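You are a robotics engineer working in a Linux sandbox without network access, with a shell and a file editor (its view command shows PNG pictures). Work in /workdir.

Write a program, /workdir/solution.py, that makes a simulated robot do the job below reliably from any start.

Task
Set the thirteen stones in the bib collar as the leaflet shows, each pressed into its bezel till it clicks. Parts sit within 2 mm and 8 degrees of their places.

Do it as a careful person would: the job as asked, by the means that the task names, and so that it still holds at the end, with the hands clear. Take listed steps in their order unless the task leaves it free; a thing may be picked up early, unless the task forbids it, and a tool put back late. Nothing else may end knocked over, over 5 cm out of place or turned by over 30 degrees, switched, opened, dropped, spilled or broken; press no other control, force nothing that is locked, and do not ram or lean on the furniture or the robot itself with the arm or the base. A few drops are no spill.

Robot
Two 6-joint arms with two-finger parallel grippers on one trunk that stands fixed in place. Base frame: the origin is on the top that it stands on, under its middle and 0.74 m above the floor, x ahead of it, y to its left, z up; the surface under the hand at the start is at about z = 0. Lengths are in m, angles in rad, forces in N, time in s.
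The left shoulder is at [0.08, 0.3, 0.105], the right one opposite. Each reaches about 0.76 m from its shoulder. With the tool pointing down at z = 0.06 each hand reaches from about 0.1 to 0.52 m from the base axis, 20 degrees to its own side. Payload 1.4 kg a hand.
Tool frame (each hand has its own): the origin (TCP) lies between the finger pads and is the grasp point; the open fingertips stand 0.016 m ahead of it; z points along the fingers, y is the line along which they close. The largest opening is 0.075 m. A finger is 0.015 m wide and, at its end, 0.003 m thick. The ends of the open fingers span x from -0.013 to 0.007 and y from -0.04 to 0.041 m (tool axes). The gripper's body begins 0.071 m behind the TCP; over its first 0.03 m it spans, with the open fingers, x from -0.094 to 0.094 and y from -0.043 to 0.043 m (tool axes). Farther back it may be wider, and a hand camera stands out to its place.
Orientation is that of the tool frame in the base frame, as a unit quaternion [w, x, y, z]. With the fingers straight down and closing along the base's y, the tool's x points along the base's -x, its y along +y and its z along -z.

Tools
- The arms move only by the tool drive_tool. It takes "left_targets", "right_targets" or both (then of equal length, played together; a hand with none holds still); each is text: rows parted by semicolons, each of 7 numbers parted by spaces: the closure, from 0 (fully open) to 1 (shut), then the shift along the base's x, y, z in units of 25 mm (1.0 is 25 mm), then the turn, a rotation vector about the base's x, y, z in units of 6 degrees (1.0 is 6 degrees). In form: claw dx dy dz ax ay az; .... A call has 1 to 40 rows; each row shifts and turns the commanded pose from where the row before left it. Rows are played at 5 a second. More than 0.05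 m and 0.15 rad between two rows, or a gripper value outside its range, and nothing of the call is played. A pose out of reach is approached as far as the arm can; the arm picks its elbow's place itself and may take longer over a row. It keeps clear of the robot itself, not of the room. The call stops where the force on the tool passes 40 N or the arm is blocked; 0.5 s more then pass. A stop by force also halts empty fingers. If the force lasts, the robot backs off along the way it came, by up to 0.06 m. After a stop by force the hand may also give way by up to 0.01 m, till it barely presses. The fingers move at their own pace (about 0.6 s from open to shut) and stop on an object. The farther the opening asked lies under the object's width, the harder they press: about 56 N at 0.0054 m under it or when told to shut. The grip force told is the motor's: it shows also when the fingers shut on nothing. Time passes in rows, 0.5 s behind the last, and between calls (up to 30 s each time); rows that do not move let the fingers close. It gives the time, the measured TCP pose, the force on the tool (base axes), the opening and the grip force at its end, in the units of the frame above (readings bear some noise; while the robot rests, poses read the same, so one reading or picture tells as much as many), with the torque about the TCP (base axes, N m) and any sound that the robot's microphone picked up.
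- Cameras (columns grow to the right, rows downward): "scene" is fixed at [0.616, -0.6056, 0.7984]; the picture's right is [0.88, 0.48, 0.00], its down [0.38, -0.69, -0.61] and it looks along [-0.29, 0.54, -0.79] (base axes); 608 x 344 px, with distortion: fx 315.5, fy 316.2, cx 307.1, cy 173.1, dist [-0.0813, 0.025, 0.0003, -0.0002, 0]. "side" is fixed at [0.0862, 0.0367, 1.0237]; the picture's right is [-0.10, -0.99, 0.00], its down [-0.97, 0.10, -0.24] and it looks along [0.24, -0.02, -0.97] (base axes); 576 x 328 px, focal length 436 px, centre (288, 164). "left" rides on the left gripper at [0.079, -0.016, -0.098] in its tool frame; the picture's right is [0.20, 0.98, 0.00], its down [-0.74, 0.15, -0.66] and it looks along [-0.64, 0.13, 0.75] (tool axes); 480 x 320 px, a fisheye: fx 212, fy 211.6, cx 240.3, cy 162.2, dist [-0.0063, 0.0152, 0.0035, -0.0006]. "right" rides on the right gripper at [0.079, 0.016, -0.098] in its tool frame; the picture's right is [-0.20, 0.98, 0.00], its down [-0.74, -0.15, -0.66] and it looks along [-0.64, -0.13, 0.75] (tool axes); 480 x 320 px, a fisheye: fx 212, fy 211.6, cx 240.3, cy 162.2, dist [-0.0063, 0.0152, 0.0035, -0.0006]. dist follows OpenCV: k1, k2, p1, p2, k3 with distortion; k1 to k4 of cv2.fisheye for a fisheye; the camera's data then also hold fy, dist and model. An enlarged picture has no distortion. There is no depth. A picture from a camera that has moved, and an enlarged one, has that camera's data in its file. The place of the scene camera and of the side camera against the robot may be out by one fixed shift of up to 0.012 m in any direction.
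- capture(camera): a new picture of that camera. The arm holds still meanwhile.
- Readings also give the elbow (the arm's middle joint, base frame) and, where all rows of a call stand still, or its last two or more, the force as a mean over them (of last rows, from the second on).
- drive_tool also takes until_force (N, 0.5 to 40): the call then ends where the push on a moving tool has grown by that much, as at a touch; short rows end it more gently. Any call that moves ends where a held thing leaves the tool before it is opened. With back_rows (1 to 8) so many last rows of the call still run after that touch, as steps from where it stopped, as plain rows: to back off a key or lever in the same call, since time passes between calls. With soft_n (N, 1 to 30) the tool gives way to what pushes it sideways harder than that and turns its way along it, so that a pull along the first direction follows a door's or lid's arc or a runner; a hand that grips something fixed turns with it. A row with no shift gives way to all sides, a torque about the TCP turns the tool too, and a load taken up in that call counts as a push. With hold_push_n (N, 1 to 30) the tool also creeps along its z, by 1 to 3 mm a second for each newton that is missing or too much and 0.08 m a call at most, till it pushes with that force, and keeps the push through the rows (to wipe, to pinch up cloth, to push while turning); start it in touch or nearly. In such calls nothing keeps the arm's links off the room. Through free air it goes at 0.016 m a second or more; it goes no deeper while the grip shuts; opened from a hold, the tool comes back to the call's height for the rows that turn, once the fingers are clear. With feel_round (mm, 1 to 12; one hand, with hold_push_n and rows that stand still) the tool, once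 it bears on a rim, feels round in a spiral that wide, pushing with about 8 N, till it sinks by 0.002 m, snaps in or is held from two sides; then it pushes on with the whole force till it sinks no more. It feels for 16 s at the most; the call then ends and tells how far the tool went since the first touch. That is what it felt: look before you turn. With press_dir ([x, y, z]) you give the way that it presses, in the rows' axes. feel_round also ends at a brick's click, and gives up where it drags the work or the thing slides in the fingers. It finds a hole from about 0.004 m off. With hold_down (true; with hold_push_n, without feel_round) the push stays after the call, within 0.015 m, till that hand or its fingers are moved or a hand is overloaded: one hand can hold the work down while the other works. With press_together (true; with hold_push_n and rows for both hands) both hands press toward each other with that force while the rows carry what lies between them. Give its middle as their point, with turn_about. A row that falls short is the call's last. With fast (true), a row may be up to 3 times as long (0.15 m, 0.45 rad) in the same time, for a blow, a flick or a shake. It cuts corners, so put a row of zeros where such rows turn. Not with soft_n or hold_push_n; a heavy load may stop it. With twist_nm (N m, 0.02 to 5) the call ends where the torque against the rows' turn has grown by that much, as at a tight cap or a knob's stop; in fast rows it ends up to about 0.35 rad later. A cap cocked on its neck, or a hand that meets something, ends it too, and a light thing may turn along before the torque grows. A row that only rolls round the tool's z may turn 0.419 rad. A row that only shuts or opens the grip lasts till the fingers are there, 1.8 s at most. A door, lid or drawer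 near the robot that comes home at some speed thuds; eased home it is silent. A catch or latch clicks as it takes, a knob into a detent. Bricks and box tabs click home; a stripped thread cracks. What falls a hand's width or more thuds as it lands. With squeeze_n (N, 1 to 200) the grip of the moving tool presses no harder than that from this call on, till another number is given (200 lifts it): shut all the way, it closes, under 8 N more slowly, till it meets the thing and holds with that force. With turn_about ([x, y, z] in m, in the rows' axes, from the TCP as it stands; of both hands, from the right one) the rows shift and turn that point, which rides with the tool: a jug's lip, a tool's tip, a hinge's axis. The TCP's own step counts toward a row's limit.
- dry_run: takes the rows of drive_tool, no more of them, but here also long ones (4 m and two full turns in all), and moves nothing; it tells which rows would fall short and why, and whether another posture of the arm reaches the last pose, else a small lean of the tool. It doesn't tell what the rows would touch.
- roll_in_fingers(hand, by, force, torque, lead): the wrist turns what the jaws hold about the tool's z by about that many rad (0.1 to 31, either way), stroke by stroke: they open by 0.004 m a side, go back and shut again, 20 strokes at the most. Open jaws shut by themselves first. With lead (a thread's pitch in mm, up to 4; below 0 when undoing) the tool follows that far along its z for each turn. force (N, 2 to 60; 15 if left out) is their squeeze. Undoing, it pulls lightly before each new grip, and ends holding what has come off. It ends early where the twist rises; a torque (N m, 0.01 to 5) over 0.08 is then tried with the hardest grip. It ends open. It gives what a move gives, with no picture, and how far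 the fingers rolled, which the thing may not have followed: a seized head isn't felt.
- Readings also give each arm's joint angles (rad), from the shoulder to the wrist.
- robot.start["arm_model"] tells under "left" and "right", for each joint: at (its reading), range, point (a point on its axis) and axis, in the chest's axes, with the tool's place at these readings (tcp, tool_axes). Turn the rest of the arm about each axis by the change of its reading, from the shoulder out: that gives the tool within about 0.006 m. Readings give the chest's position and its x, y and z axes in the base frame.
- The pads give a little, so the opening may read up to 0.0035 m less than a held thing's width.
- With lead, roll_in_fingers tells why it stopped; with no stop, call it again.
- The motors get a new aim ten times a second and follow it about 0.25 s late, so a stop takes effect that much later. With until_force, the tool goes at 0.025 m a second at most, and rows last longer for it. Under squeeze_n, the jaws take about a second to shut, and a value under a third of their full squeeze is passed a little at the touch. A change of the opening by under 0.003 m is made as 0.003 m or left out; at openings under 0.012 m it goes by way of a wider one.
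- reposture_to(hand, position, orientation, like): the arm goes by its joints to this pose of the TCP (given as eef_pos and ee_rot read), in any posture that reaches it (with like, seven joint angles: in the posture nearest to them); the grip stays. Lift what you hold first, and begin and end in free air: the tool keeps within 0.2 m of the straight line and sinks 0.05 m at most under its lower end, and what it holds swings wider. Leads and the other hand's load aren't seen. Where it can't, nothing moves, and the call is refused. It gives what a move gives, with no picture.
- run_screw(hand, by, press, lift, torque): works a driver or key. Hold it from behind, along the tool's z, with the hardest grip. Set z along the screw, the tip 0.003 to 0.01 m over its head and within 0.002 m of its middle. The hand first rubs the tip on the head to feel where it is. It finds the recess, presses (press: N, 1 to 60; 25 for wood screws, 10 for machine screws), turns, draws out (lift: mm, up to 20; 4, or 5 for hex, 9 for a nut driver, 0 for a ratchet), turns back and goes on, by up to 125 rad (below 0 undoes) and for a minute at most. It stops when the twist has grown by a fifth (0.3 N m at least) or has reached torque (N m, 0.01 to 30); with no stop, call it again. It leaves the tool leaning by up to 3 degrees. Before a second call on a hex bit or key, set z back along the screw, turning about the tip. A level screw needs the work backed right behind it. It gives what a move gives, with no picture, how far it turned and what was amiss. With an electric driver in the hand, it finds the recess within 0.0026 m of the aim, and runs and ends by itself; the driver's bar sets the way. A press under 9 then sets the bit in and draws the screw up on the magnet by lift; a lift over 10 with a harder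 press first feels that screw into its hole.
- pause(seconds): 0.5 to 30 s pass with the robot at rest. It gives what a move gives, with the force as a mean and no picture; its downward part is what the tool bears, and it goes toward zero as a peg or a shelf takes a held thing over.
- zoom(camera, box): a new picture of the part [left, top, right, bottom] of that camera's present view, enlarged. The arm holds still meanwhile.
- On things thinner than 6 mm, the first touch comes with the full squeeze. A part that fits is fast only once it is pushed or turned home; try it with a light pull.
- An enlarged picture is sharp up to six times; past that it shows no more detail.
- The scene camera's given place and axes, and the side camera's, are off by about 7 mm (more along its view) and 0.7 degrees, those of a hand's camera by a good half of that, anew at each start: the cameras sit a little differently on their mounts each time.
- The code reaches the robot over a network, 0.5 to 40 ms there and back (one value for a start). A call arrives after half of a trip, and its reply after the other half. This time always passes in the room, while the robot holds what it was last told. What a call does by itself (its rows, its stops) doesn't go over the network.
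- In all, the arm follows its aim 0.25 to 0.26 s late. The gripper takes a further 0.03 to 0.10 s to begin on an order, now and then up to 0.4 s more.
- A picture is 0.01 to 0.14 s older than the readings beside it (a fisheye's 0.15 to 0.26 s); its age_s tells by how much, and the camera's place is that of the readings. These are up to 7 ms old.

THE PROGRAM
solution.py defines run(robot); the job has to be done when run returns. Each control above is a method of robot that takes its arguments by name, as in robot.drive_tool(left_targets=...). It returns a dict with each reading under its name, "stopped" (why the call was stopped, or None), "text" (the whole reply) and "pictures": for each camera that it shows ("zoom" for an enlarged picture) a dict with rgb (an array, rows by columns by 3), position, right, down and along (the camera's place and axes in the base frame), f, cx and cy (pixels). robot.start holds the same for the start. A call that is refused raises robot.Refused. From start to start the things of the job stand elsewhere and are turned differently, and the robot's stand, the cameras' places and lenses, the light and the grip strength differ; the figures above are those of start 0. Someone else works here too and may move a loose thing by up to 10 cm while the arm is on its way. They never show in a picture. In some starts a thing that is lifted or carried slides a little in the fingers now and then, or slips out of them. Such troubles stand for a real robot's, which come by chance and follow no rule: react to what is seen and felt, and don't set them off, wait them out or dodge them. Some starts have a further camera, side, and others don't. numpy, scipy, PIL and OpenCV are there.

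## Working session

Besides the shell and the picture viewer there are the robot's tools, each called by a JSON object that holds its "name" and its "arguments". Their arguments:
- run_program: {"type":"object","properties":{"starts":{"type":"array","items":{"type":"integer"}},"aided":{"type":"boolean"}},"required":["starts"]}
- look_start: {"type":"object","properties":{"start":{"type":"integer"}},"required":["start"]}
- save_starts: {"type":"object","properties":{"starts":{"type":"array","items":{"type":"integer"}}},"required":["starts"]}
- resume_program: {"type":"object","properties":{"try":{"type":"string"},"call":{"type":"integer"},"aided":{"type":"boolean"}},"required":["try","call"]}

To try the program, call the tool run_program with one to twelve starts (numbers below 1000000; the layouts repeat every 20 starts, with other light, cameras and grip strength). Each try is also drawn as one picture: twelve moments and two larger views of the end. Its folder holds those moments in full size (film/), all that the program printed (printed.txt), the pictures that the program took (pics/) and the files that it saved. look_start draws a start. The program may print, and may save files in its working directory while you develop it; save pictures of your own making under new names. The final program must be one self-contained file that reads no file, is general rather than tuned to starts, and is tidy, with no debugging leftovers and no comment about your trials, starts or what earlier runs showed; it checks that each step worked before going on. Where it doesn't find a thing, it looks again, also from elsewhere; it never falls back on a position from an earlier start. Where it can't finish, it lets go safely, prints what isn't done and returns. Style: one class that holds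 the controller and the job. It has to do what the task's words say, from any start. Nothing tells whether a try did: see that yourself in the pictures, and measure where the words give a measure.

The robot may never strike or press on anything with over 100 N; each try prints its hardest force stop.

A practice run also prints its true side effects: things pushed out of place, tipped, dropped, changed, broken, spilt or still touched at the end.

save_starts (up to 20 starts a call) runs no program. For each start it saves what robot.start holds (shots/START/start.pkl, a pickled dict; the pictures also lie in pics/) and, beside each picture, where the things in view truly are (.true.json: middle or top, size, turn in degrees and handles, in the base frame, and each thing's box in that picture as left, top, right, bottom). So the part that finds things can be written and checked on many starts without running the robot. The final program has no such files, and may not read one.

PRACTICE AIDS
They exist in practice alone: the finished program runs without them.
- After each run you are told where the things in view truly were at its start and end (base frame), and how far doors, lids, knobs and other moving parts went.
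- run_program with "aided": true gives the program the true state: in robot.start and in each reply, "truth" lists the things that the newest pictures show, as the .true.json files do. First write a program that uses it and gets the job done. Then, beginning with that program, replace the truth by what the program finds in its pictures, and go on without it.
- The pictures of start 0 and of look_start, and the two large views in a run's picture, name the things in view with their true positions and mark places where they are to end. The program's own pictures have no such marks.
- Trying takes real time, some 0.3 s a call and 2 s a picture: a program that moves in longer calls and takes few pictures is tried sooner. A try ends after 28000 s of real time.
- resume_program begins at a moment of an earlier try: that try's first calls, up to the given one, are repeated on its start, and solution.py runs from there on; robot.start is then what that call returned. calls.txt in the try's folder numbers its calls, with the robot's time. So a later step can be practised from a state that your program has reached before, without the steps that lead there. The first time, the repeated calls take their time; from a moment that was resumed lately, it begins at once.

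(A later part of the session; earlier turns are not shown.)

```bash
cd /workdir; cat dev/log.py dev/build.py; cat src/10_head.py src/20_parts.py
```

```text
import pickle, time, sys, traceback, builtins
np.set_printoptions(precision=1, suppress=True, linewidth=200)
def true_collar(T):
    t = [t for t in T if t['name'] == 'bib collar'][0]; A = turn_about('z', (t['yaw'] + 90) * DEG)
    return pose(A, np.array(t['centre']) * [1, 1, 0] + A @ [.0486, 0, 0])
NOW = [0, 0]; COUNT = []
def ev(*a):
    with open('events.txt', 'a') as f: builtins.print('%d %.0f' % tuple(NOW), *a, file=f)
def print(*a, **k):
    ev('PRINT', *a); COUNT.append(1); len(COUNT) < 4 and builtins.print('%d' % NOW[0], *[str(x)[:60] for x in a])
class Spy:
    def __init__(s, robot): s.r = robot; s.start = robot.start; s.Refused = robot.Refused; s.last = robot.start; s.n = {}
    def __getattr__(s, k):
        f = getattr(s.r, k)
        def g(**kw):
            s.last = f(**kw); s.n[k] = s.n.get(k, 0) + 1; NOW[1] = s.last.get('clock', NOW[1]); NOW[0] += 1
            if s.last.get('heard'): ev('heard', k, s.last['heard'], s.last.get('left_force'), s.last.get('right_force'))
            if k != 'dry_run' and (s.last.get('stopped') or ' short' in s.last['text']):
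                ev('   !', k, s.last.get('stopped'), [str(v)[-200:][:160] if k != 'dry_run' else str(v).split(': ')[1][:45] for kk, v in s.last.items() if 'short' in kk or 'reach' in kk])
            return s.last
        return g
U = np.array([1e3] * 3 + [57.3] * 3)
class Logged(StoneSetter):
    def __init__(s, robot): s.tag = ''; s.truth = None; super().__init__(Spy(robot))
    def picture(s, arm, target, radius):
        v = super().picture(arm, target, radius); s.truth = s.robot.last.get('truth')
        f = sys._getframe(1); names = []
        while f and len(names) < 8: names.append(f.f_code.co_name); f = f.f_back
        e = dict(h=arm.side, tag=s.tag, by=names, view=Record(**{**vars(v), 'rgb': cv2.imencode('.jpg', v.rgb.astype(np.uint8)[..., ::-1], [1, 97, cv2.IMWRITE_JPEG_SAMPLING_FACTOR, cv2.IMWRITE_JPEG_SAMPLING_FACTOR_444])[1]}), tool=s.tool(arm), joints=arm.joints, width=arm.width,
                 truth=s.truth, target=target, collar=s.collar, board=s.board, filled=set(s.filled), clock=NOW[1], call=NOW[0], stone=getattr(s, 'cur', None),
                 hold=arm.held and arm.held.hold, held=arm.held and arm.held.stone.colour)
        with open('log.pkl', 'ab') as fh: pickle.dump(e, fh)
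        return v
    def save(s):
        with open('state.pkl', 'ab') as fh: pickle.dump((NOW[0], {k: v for k, v in vars(s).items() if k not in ('robot', 'tiles')}), fh)
    def near(s, colour, P):
        S = [t for t in s.truth or [] if t['name'].startswith(colour + ' ') and 'stone' in t['name']]
        return min(S, key=lambda t: norm(np.array(t['centre']) - P)) if S else None
    def rel(s, colour, T):
        t = s.near(colour, pos_of(T))
        if not t: return ''
        sh = SHAPES[colour]; per = 360 / SYMMETRY[sh]; mid = placed(T, np.array([[.00355 * (sh == 'drop'), 0, 0]]))[0]
        return 'err %s yaw %.0f truetilt %s' % ((mid - t['centre']) * 1e3, 0 if sh == 'round' else (np.degrees(yaw_of(T)) - t['yaw'] - 90 + per / 2) % per - per / 2, t['tilt'])
    def close_look(s, arm, stone):
        s.cur = Record(colour=stone.colour, shape=stone.shape, pose=stone.pose.copy()); return super().close_look(arm, stone)
    def fill(s, b):
        s.b = b; s.tag = '%d %s' % (b.number, b.colour); ev('=====', s.tag); s.save(); super().fill(b)
    def survey(s):
        ev('calibrated', [(len(a.sightings), round(calibrate(a).max(), 1)) for a in s.arms]); super().survey(); ev('survey', [(x.colour[:2], round(float(x.score), 1)) for x in s.loose if x.score > 1.1], len(s.loose))
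    def inspect(s, stone, b):
        LAST.clear()
        try: arm = super().inspect(stone, b)
        finally: ev(' inspect', pos_of(stone.pose) * 1e3, 'tilt %.0f' % np.degrees(tilt_of(stone.pose)), 'worth', LAST, s.rel(stone.colour, stone.pose))
        return arm
    def pick(s, g):
        ev(' pick', g.arm.side, 'seating' if g.seating else 'deep', 'tilt %.0f' % np.degrees(np.arcsin(-g.tool[2, 0])), 'w %.1f' % (g.width * 1e3), 'level', g.level, 'cost %.2f' % g.cost, np.degrees(g.postures[1]).round()); LAST.clear(); h = g.hold.copy()
        try: super().pick(g)
        finally: ev('  picked', 'w %.1f' % (g.arm.width * 1e3), 'sup', LAST, 'off', pos_of(g.hold - h) * 1e3)
    def passable(s, arm, postures, margin=10 * MM):
        r = super().passable(arm, postures, margin)
        if r and margin < 9 * MM: ev('   margin', margin, arm.side, np.degrees(postures[-1]).round())
        return r
    def settle(s, arm, goal, *a):
        n = NOW[0]
        try: super().settle(arm, goal, *a)
        finally: ev('   settle', NOW[0] - n, gap(s.tool(arm), goal) * U)
    def follow(s, arm, path, opening=None, free=True):
        q = arm.joints.copy(); super().follow(arm, path, opening, free)
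        with open('moves.pkl', 'ab') as fh: pickle.dump(dict(h=arm.side, by=sys._getframe(1).f_code.co_name, by2=sys._getframe(2).f_code.co_name, q0=q, path=path, q=arm.joints, aim=arm.aim, free=free, obs=gap(arm.reading, arm.command), J=chain(arm, arm.joints)[1], lag=arm.lag, call=NOW[0]), fh)
    def touch_down(s, arm, expected):
        n = NOW[0]; r = super().touch_down(arm, expected); ev('   touch', NOW[0] - n, '%.1f' % (r * 1e3), gap(expected, s.tool(arm)) * U, s.robot.last[arm.side + '_force']); return r
    def check_hold(s, arm):
        h = arm.held.hold; LAST.clear(); super().check_hold(arm); ev('  hold', gap(h, arm.held.hold) * U, LAST, 'w %.1f' % (arm.width * 1e3))
    def sight_collar(s, arm):
        LAST.clear(); old = s.collar
        C = super().sight_collar(arm)
        if C is None: ev('  collar failed', LAST); return C
        x = ''
        if arm.held and s.truth and any(t['name'] == 'bib collar' for t in s.truth): x = s.rel(arm.held.stone.colour, true_collar(s.truth) @ inv(C) @ s.tool(arm) @ arm.held.hold)
        if arm.held and getattr(s, 'b', None) is not None: x = 'miss %s ' % (1e3 * (pos_of(inv(C) @ s.tool(arm) @ arm.held.hold) - np.r_[s.b.at, UNCLICKED_Z])) + x
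        ev('  collar', LAST, gap(old @ pose(pos=BIB_MIDDLE), C @ pose(pos=BIB_MIDDLE)) * U, x); return C
    def press(s, arm, goal, o):
        n = NOW[0]; c = s.clicks
        try: super().press(arm, goal, o)
        finally: ev('  press', s.clicks > c, NOW[0] - n)
    def rise(s, arm, *a):
        if sys._getframe(1).f_code.co_name == 'press': ev('   pressed at', (pos_of(inv(s.collar) @ s.tool(arm) @ pose(pos=[.0005, 0, TIP_Z])) - np.r_[s.b.at, .027]) * 1e3, s.robot.last[arm.side + '_force'])
        super().rise(arm, *a)
    def put_down(s, arm, goal):
        ev(' put', arm.side, pos_of(goal) * 1e3, 'tool %.0f stone %.0f' % (np.degrees(np.arcsin(-goal[2, 0])), np.degrees(tilt_of(goal @ arm.held.hold)))); super().put_down(arm, goal)
LAST = []
def spy(name, k):
    f = globals()[name]
    def g(*a, **kw):
        r = f(*a, **kw); LAST.append(round(float(r[k]), 2)); return r
    globals()[name] = g
spy('fit_stone', 0); spy('track_stone', 1); spy('fine_collar_fit', 1)
def run(robot):
    j = Logged(robot); t0 = time.time()
    try: j.run()
    except Exception: traceback.print_exc(file=sys.stdout); ev(traceback.format_exc())
    builtins.print('set', len(j.filled), 'clock %.0f real %.0f' % (NOW[1], time.time() - t0), 'prints', len(COUNT))
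import glob,sys
parts=sorted(glob.glob('/workdir/src/[1-8]*.py'))
tail=sys.argv[1:] or ['/workdir/src/90_run.py']
open('/workdir/solution.py','w').write(''.join(open(f).read() for f in parts+tail))
compile(open('/workdir/solution.py').read(),'solution.py','exec')
"""Set the thirteen stones in the bib collar, in the order of the leaflet.

Both arms are first calibrated by their hand cameras, on their own fingertips and on the collar's
bezels. Each stone is then measured by its outline, turned face up or handed on if need be, brought
over its bezel by sight and pressed until the microphone hears it snap.
"""
import heapq
import itertools
import re
from types import SimpleNamespace as Record

import cv2
import numpy as np
from numpy.linalg import inv, norm
from scipy.optimize import least_squares
from scipy.spatial.transform import Rotation

MM = 0.001
DEG = np.pi / 180
UP = np.array([0.0, 0.0, 1.0])
LEVEL = np.array([1.0, 1.0, 0.0])


# ---------------------------------------------------------------- geometry

def turn(vectors):
    vectors = np.asarray(vectors, float)
    return Rotation.from_rotvec(vectors.reshape(-1, 3)).as_matrix().reshape(vectors.shape + (3,))


def turn_about(axis, angles):
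    return turn(np.multiply.outer(angles, np.eye(3)["xyz".index(axis)]))


def turn_vector(rots):
    return Rotation.from_matrix(rots.reshape(-1, 3, 3)).as_rotvec().reshape(rots.shape[:-1])


def pose(rot=np.eye(3), pos=np.zeros(3)):
    rot, pos = np.asarray(rot, float), np.asarray(pos, float)
    result = np.zeros(np.broadcast_shapes(rot.shape[:-2], pos.shape[:-1]) + (4, 4))
    result[..., :3, :3], result[..., :3, 3], result[..., 3, 3] = rot, pos, 1
    return result


def rot_of(frames):
    return frames[..., :3, :3]


def pos_of(frames):
    return frames[..., :3, 3]


def yaw_of(frames):
    return np.arctan2(frames[..., 1, 0], frames[..., 0, 0])


def tilt_of(frames):
    return np.arccos(np.clip(frames[..., 2, 2], -1, 1))


def placed(frames, points):
    return points @ rot_of(frames).swapaxes(-1, -2) + frames[..., None, :3, 3]


def nudged(frames, shift, twist=np.zeros(3)):
    """Frames shifted, and turned about their own origins, along the outer axes."""
    return pose(turn(twist) @ rot_of(frames), pos_of(frames) + shift)


def gap(a, b):
    """The shift and twist that nudge frames a onto frames b."""
    twist = turn_vector(rot_of(b) @ rot_of(a).swapaxes(-1, -2))
    return np.concatenate([pos_of(b) - pos_of(a), twist], -1)


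def tool_rot(yaw, tilt):
    """Fingers down with the camera behind them; a positive tilt lowers the camera's side."""
    return turn_about("z", yaw) @ turn_about("y", np.pi - tilt)


def unit(v):
    return v / (norm(v, axis=-1, keepdims=True) + 1e-12)


def circle(angles):
    return np.stack([np.cos(angles), np.sin(angles)], -1)


def lifted(points, z):
    return np.c_[points, np.broadcast_to(z, len(points))]


def eased(count):
    return 0.5 - 0.5 * np.cos(np.arange(1, count + 1) * np.pi / count)


def combinations(*values):
    return [grid.ravel() for grid in np.meshgrid(*values, indexing="ij")]


def along_outline(corners, count):
    """Evenly spread points on an anticlockwise polygon and its outward normals there.

    Columns after the first two are carried along."""
    edges = np.roll(corners, -1, 0) - corners
    lengths = norm(edges[:, :2], axis=1) + 1e-12
    ends = np.cumsum(lengths)
    at = (np.arange(count) + 0.5) * ends[-1] / count
    i = np.searchsorted(ends, at)
    ways = edges[i] / lengths[i, None]
    return corners[i] + edges[i] - ways * (ends[i] - at)[:, None], np.c_[ways[:, 1], -ways[:, 0]]


def grown(corners, by):
    """An anticlockwise polygon with every side moved outward."""
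    ways = unit(np.roll(corners, -1, 0) - corners)
    after = np.c_[ways[:, 1], -ways[:, 0]]
    before = np.roll(after, 1, 0)
    return corners + by * (before + after) / (1 + (before * after).sum(1))[:, None]


# ---------------------------------------------------------------- the parts
# Collar frame: origin on the table under the middle of the neck ring, x from the bib to the ring.

MAT_Z = 12 * MM
BEZEL_Z = 19 * MM
BEZEL_WALL = 2.1 * MM
STONE_HEIGHT = 12 * MM
SEATED_Z = 21 * MM
UNCLICKED_Z = 22 * MM

OUTLINES = {
    "round": 8 * MM * circle(np.arange(32) * np.pi / 16),
    "oval": MM * circle(np.arange(32) * np.pi / 16) * [11.5, 8.0],
    "square": MM * np.array([(8, -5.7), (8, 5.7), (5.7, 8), (-5.7, 8),
                             (-8, 5.7), (-8, -5.7), (-5.7, -8), (5.7, -8)]),
    "hexagon": 11.2 * MM * circle((30 + 60 * np.arange(6)) * DEG),
    "drop": MM * np.vstack([[(17.6, -1.2), (17.6, 1.2)], 10.5 * circle(np.linspace(57, 303, 23) * DEG)]),
}
SYMMETRY = {"round": 24, "oval": 2, "square": 4, "hexagon": 6, "drop": 1}
RADII = {shape: norm(outline, axis=1).max() for shape, outline in OUTLINES.items()}

# Log-colour of the stones and of mat and table: (red against blue, green against both).
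COLOURS = {"red": (0.96, -0.45), "yellow": (1.15, 0.43), "green": (-0.33, 0.72), "teal": (-0.7, 0.45),
           "blue": (-0.82, -0.05), "purple": (-0.13, -0.66), "white": (0.04, 0.005)}
BACKGROUND = np.array([0.27, 0.035])


def stone_body(shape):
    """A stone's corners about its middle: foot, wall, and a flat-topped crown or a dome."""
    faceted = shape in ("square", "hexagon")
    outline = grown(OUTLINES[shape], -0.22 * MM * (shape in ("round", "drop")))
    inset, chamfer = (1.3, 0.9) if faceted else (0.55, 0.55)
    crown = [(1.0, 0.56)] if faceted else circle(DEG * np.array([22, 45, 68, 87]))[:, ::-1]**0.9
    rings = [lifted(grown(outline, -inset * MM), -6 * MM), lifted(outline, (chamfer - 6) * MM)]
    return np.vstack(rings + [lifted(outline * scale, (2 + 4 * rise) * MM) for rise, scale in [(0, 1), *crown]])


BODIES = {shape: stone_body(shape) for shape in OUTLINES}


def rest_height(shape, frames):
    """How high a stone's middle stands above its lowest point."""
    return -(frames[..., 2, :3] @ BODIES[shape].T).min(-1)


def bezel(shape, colour, radius, angle):
    at = radius * MM * np.array([-np.cos(angle * DEG), np.sin(angle * DEG)])
    return Record(shape=shape, colour=colour, at=at, rim=grown(OUTLINES[shape], BEZEL_WALL) + at)


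LEAFLET_STEPS = [
    [bezel("round", "teal", 82, a) for a in (-66, -22, 22, 66)],
    [bezel("round", "yellow", 82, 0)] + [bezel("round", "red", 82, a) for a in (-44, 44)],
    [bezel("square", "blue", 113, a) for a in (-34, 34)],
    [bezel("oval", "white", 116, a) for a in (-17, 17)],
    [bezel("drop", "green", 149.4, 0), bezel("hexagon", "purple", 112, 0)],
]
BEZELS = [b for step in LEAFLET_STEPS for b in step]
for _number, _bezel in enumerate(BEZELS):
    _bezel.number = _number
SHAPES = {b.colour: b.shape for b in BEZELS}
BIB_SIDE = MM * np.array([(-14, 70), (-31, 89), (-57, 87.5), (-100, 83), (-163, 12), (-169, 0)])
BIB = np.vstack([BIB_SIDE, BIB_SIDE[-2::-1] * [1, -1], 65.5 * MM * circle(np.linspace(258, 102, 15) * DEG)])

NECK_RADIUS = 68 * MM
BIB_MIDDLE = np.array([-0.1, 0.0, BEZEL_Z])

# Board frame: origin on the table under its middle, x toward the leaflet, which leans back before a wall.
BOARD = np.array([0.15, 0.34])
BOARD_UNDER_COLLAR = pose(pos=[-0.0605, 0, 0])
LEAFLET_FOOT = 0.16
LEAFLET_SLOPE = 1.7
LEAFLET_TOP = 0.275
LEAFLET_REACH = 0.28
BACK_WALL = 0.35
```

```bash
cd /workdir; cat src/80_job.py src/90_run.py
```

```text
    # ------------------------------------------------------------ handling a stone

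    def track(self, arm, stone, height_slack, reach):
        """Bring a lying stone's pose up to date from where the hand is now."""
        lean = 0.002 if abs(stone.pose[2, 2]) > 0.999 else 0.03
        slack = np.diag([4 * MM, 4 * MM, height_slack, lean, lean, 0.06])
        found, support = track_stone(self.close_look(arm, stone), stone.shape, stone.pose, slack, reach)
        if support < 0.45:
            raise Setback("the %s stone is not where it was" % stone.colour)
        stone.pose = found

    def pick(self, grasp):
        arm, stone, opening = grasp.arm, grasp.stone, grasp.width + 2 * PLAY
        height = stone.pose[2, 3]
        self.travel(arm, grasp.postures[0], opening)
        self.track(arm, stone, 1.5 * MM, 12 * MM)
        arm.shunned.append(grasp.postures[1])
        if grasp.level:
            stone.pose[2, 3] = height
            raised = self.touch_down(arm, nudged(stone.pose @ inv(grasp.hold), -grasp.room * UP))
            if raised > 6 * MM:
                raise Setback("the %s fingers came down on something" % arm.side)
            stone.pose[2, 3] += raised
        else:
            self.lower(arm, nudged(stone.pose @ inv(grasp.hold), 5 * MM * UP))
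        self.track(arm, stone, 0.15 * MM if grasp.level else 1.5 * MM, 6 * MM)
        self.settle(arm, stone.pose @ inv(grasp.hold), MM * np.array([1.5, 2.2, 1.1]))
        offset = pos_of(inv(self.tool(arm)) @ stone.pose - grasp.hold)
        self.drive(arm, np.tile(arm.aim, (5, 1)), np.linspace(opening, 0, 6)[1:])
        if not -4.5 * MM < arm.width - grasp.width < 2 * MM:
            raise Setback("the %s fingers did not get the %s stone" % (arm.side, stone.colour))
        arm.shunned.pop()
        grasp.hold, arm.held = nudged(grasp.hold, offset * [1, 0, 1]), grasp
        self.forget(stone)
        self.rise(arm)

    def fetch(self, b):
        """Find a stone for a bezel and take it; gives the arm that holds it."""
        if not self.sure_stones(b.colour):
            self.search(5, lambda: self.sure_stones(b.colour))
        stones = self.sure_stones(b.colour) or [s for s in self.loose if s.colour == b.colour and s.score - s.doubt > 0.3]
        if not stones:
            raise Setback("no %s stone is in sight" % b.colour)
        stone = max(stones, key=lambda s: min(s.score, 1.55) - s.doubt + 0.05 * pos_of(inv(self.collar) @ s.pose)[1]
                    + (s.score > SURE and self.floor(pos_of(s.pose), 0.01) == BEZEL_Z))
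        grasp = self.best_grasp(stone, b, self.inspect(stone, b))
        self.pick(grasp)
        return grasp.arm

    def check_hold(self, arm):
        """See how the stone sits in the fingers now."""
        grasp, tool = arm.held, self.tool(arm)
        stone = grasp.stone
        stone.pose = tool @ grasp.hold
        spin = 0.1 if stone.shape in ("oval", "drop") else 0.005
        slack = np.kron(np.eye(2), rot_of(tool)) @ np.diag([2 * MM, 0.15 * MM, 0.5 * MM, 0.005, 0.01, spin])
        found, support = track_stone(self.close_look(arm, stone), stone.shape, stone.pose, slack, 3 * MM)
        if support > 0.4:
            grasp.hold = inv(self.tool(arm)) @ found

    def sight_collar(self, arm):
        """Where the collar lies as this arm has it now; None if too little of it shows."""
        target = 0.5 * (placed(self.collar, BIB_MIDDLE[None])[0] + pos_of(self.tool(arm)) * LEVEL + BEZEL_Z * UP)
        view = self.look(arm, target, 0.075)
        if arm.held:
            view = without(view, [placed(self.tool(arm) @ arm.held.hold, 1.15 * BODIES[arm.held.stone.shape])])
        for rough, slack in ((False, (4 * MM, 0.02)), (True, (0.03, 0.07))):
            camera = self.camera_over_collar(view, np.repeat(slack, 3), rough)
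            if camera is not None:
                seen = view.pose @ inv(camera)
                flat = turn_about("z", yaw_of(seen))
                self.collar = pose(flat, (placed(seen, BIB_MIDDLE[None])[0] - flat @ BIB_MIDDLE) * LEVEL)
                return seen
        return None

    def locate_collar(self, arm):
        """Sight the collar, from higher up if need be."""
        for _ in range(3):
            seen = self.sight_collar(arm)
            if seen is not None:
                return seen
            self.rise(arm)
        self.collar_lost = True
        raise Setback("the bezels do not show as expected")

    def insert(self, arm, b, spin):
        """Lower the held stone lightly into its bezel by sight; gives where the collar lies."""
        in_collar, correction = pose(pos=np.r_[b.at, UNCLICKED_Z]) @ spin, np.zeros(3)
        self.check_hold(arm)
        seen = self.locate_collar(arm)
        goal = seen @ in_collar @ inv(arm.held.hold)
        if norm(pos_of(goal - self.tool(arm))[:2]) > 8 * MM:
            self.lower(arm, nudged(goal, HOVER * UP))
            seen = self.locate_collar(arm)
        for dodge in MM * np.array([0, 0, 1.5, -1.5, 0]):
            goal = seen @ in_collar @ inv(arm.held.hold)
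            self.lower(arm, nudged(goal, correction + dodge * goal[:3, 0] * LEVEL - 3 * MM * UP), free=False)
            closer = self.sight_collar(arm)
            seen = seen if closer is None else closer
            miss = pos_of(seen @ in_collar @ inv(arm.held.hold) - self.tool(arm))
            if -miss[2] + 0.4 * norm(miss[:2]) < 2.2 * MM:
                break
            correction += 0.4 * (miss + dodge * goal[:3, 0]) * LEVEL
            self.check_hold(arm)
        return seen

    def press_home(self, arm, b, collar):
        """Press on the stone in a bezel with the fingertips, a little apart so that they straddle its top."""
        top = placed(collar, np.r_[b.at, UNCLICKED_Z + STONE_HEIGHT / 2][None])[0]
        rot = rot_of(self.tool(arm))
        self.press(arm, pose(rot, top - rot @ [0.5 * MM, 0, TIP_Z]), 4.5 * MM)

    def seat(self, arm, b, spin):
        collar = self.insert(arm, b, spin)
        self.add_stone(b.colour, pos_of(self.seated(b).pose), 2.0)
        self.let_go(arm, arm.held.width + 5 * MM)
        for attempt in range(2):
            if not self.clicked(b):
                self.press_home(arm, b, self.locate_collar(arm) if attempt else collar)

    def clicked(self, b):
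        """Whether one stone more has snapped than are entered as set; if so it is this bezel's."""
        if self.clicks > len(self.filled):
            self.filled.add(b.number)
            self.loose = [s for s in self.loose if norm(pos_of(s.pose - self.seated(b).pose)[:2]) > 0.012]
        return b.number in self.filled

    def put_down(self, arm, goal):
        grasp = arm.held
        self.scan(arm, pos_of(goal @ grasp.hold), 0.04)
        if self.ground(pos_of(goal @ grasp.hold), 0.012) > MAT_Z:
            raise Setback("another stone lies on the chosen spot")
        if self.touch_down(arm, goal) > 6 * MM:
            arm.shunned.append(arm.joints)
            raise Setback("something lies on the chosen spot")
        self.add_stone(grasp.stone.colour, pos_of(self.tool(arm) @ grasp.hold), 2.0)
        self.let_go(arm, grasp.width + 2 * PLAY)

    def deliver(self, arm, b):
        """Set the held stone if this grip allows it, or else put it down in a better way."""
        for seating in ((True, False) if arm.held.seating else (False,)):
            postures, costs, ends = (self.seatings if seating else self.releases)(arm.held, b)
            best = self.cheapest(arm, postures, costs)
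            if best is not None:
                self.travel(arm, postures[best, 0])
                return self.seat(arm, b, ends[best]) if seating else self.put_down(arm, ends[best])
        self.put_down(arm, nudged(self.tool(arm), -HOVER * UP))

    # ------------------------------------------------------------ the job

    def recover(self):
        """After a setback: account for a stone that fell, and get the hands up and under control."""
        for arm in self.arms:
            if arm.held and arm.width < EMPTY_WIDTH:
                under = pos_of(self.tool(arm) @ arm.held.hold) * LEVEL + (MAT_Z + STONE_HEIGHT / 2) * UP
                self.add_stone(arm.held.stone.colour, under, 1.6)
                arm.held = None
            way_back, arm.way_back = arm.way_back, []
            if way_back:
                self.drive(arm, np.array(way_back))
            if self.headroom(self.tool(arm)) < 10 * MM:
                if arm.held or arm.width < EMPTY_WIDTH:
                    self.rise(arm)
                else:
                    self.let_go(arm, arm.width + 6 * MM * (arm.opening == 0))
            if not arm.in_step:
                self.take_up_command(arm)
        if self.collar_lost:
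            self.collar_lost = False
            self.find_collar()

    def persist(self, step, tries):
        """Do a step, beginning it anew after each setback; tells whether it went through."""
        for _ in range(tries):
            try:
                self.recover()
                step()
                return True
            except (Setback, self.robot.Refused) as setback:
                print("trying again:", setback)
        return False

    def holder(self):
        return next((arm for arm in self.arms if arm.held), None)

    def fill(self, b):
        """Bring a stone to a bezel, in as many grips as it takes, taking stock anew if that drags on."""
        for arm in self.arms:
            arm.shunned = []
        for attempt in range(1, 33):
            self.persist(lambda: self.clicked(b) or self.deliver(self.holder() or self.fetch(b), b), 1)
            if self.clicked(b):
                return
            if attempt % 11 == 0:
                self.persist(lambda: self.lay_aside(b), 3)
                self.persist(self.survey, 2)
        self.persist(lambda: self.lay_aside(b), 3)

    def lay_aside(self, b):
        arm = self.holder()
        if arm:
            arm.held.seating = False
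            self.deliver(arm, b)

    def stand_clear(self):
        for arm in self.arms:
            self.park(arm)

    def run(self):
        if self.persist(self.prepare, 4):
            self.persist(self.survey, 3)
            for step in LEAFLET_STEPS:
                for b in sorted(step, key=lambda b: -b.at[1]):
                    self.fill(b)
                if any(b.number not in self.filled for b in step):
                    break
        self.persist(self.stand_clear, 4)
        missing = ["%s %s" % (b.colour, b.shape) for b in BEZELS if b.number not in self.filled]
        print("not set: " + ", ".join(missing) if missing else "all thirteen stones clicked home")


def run(robot):
    StoneSetter(robot).run()
```

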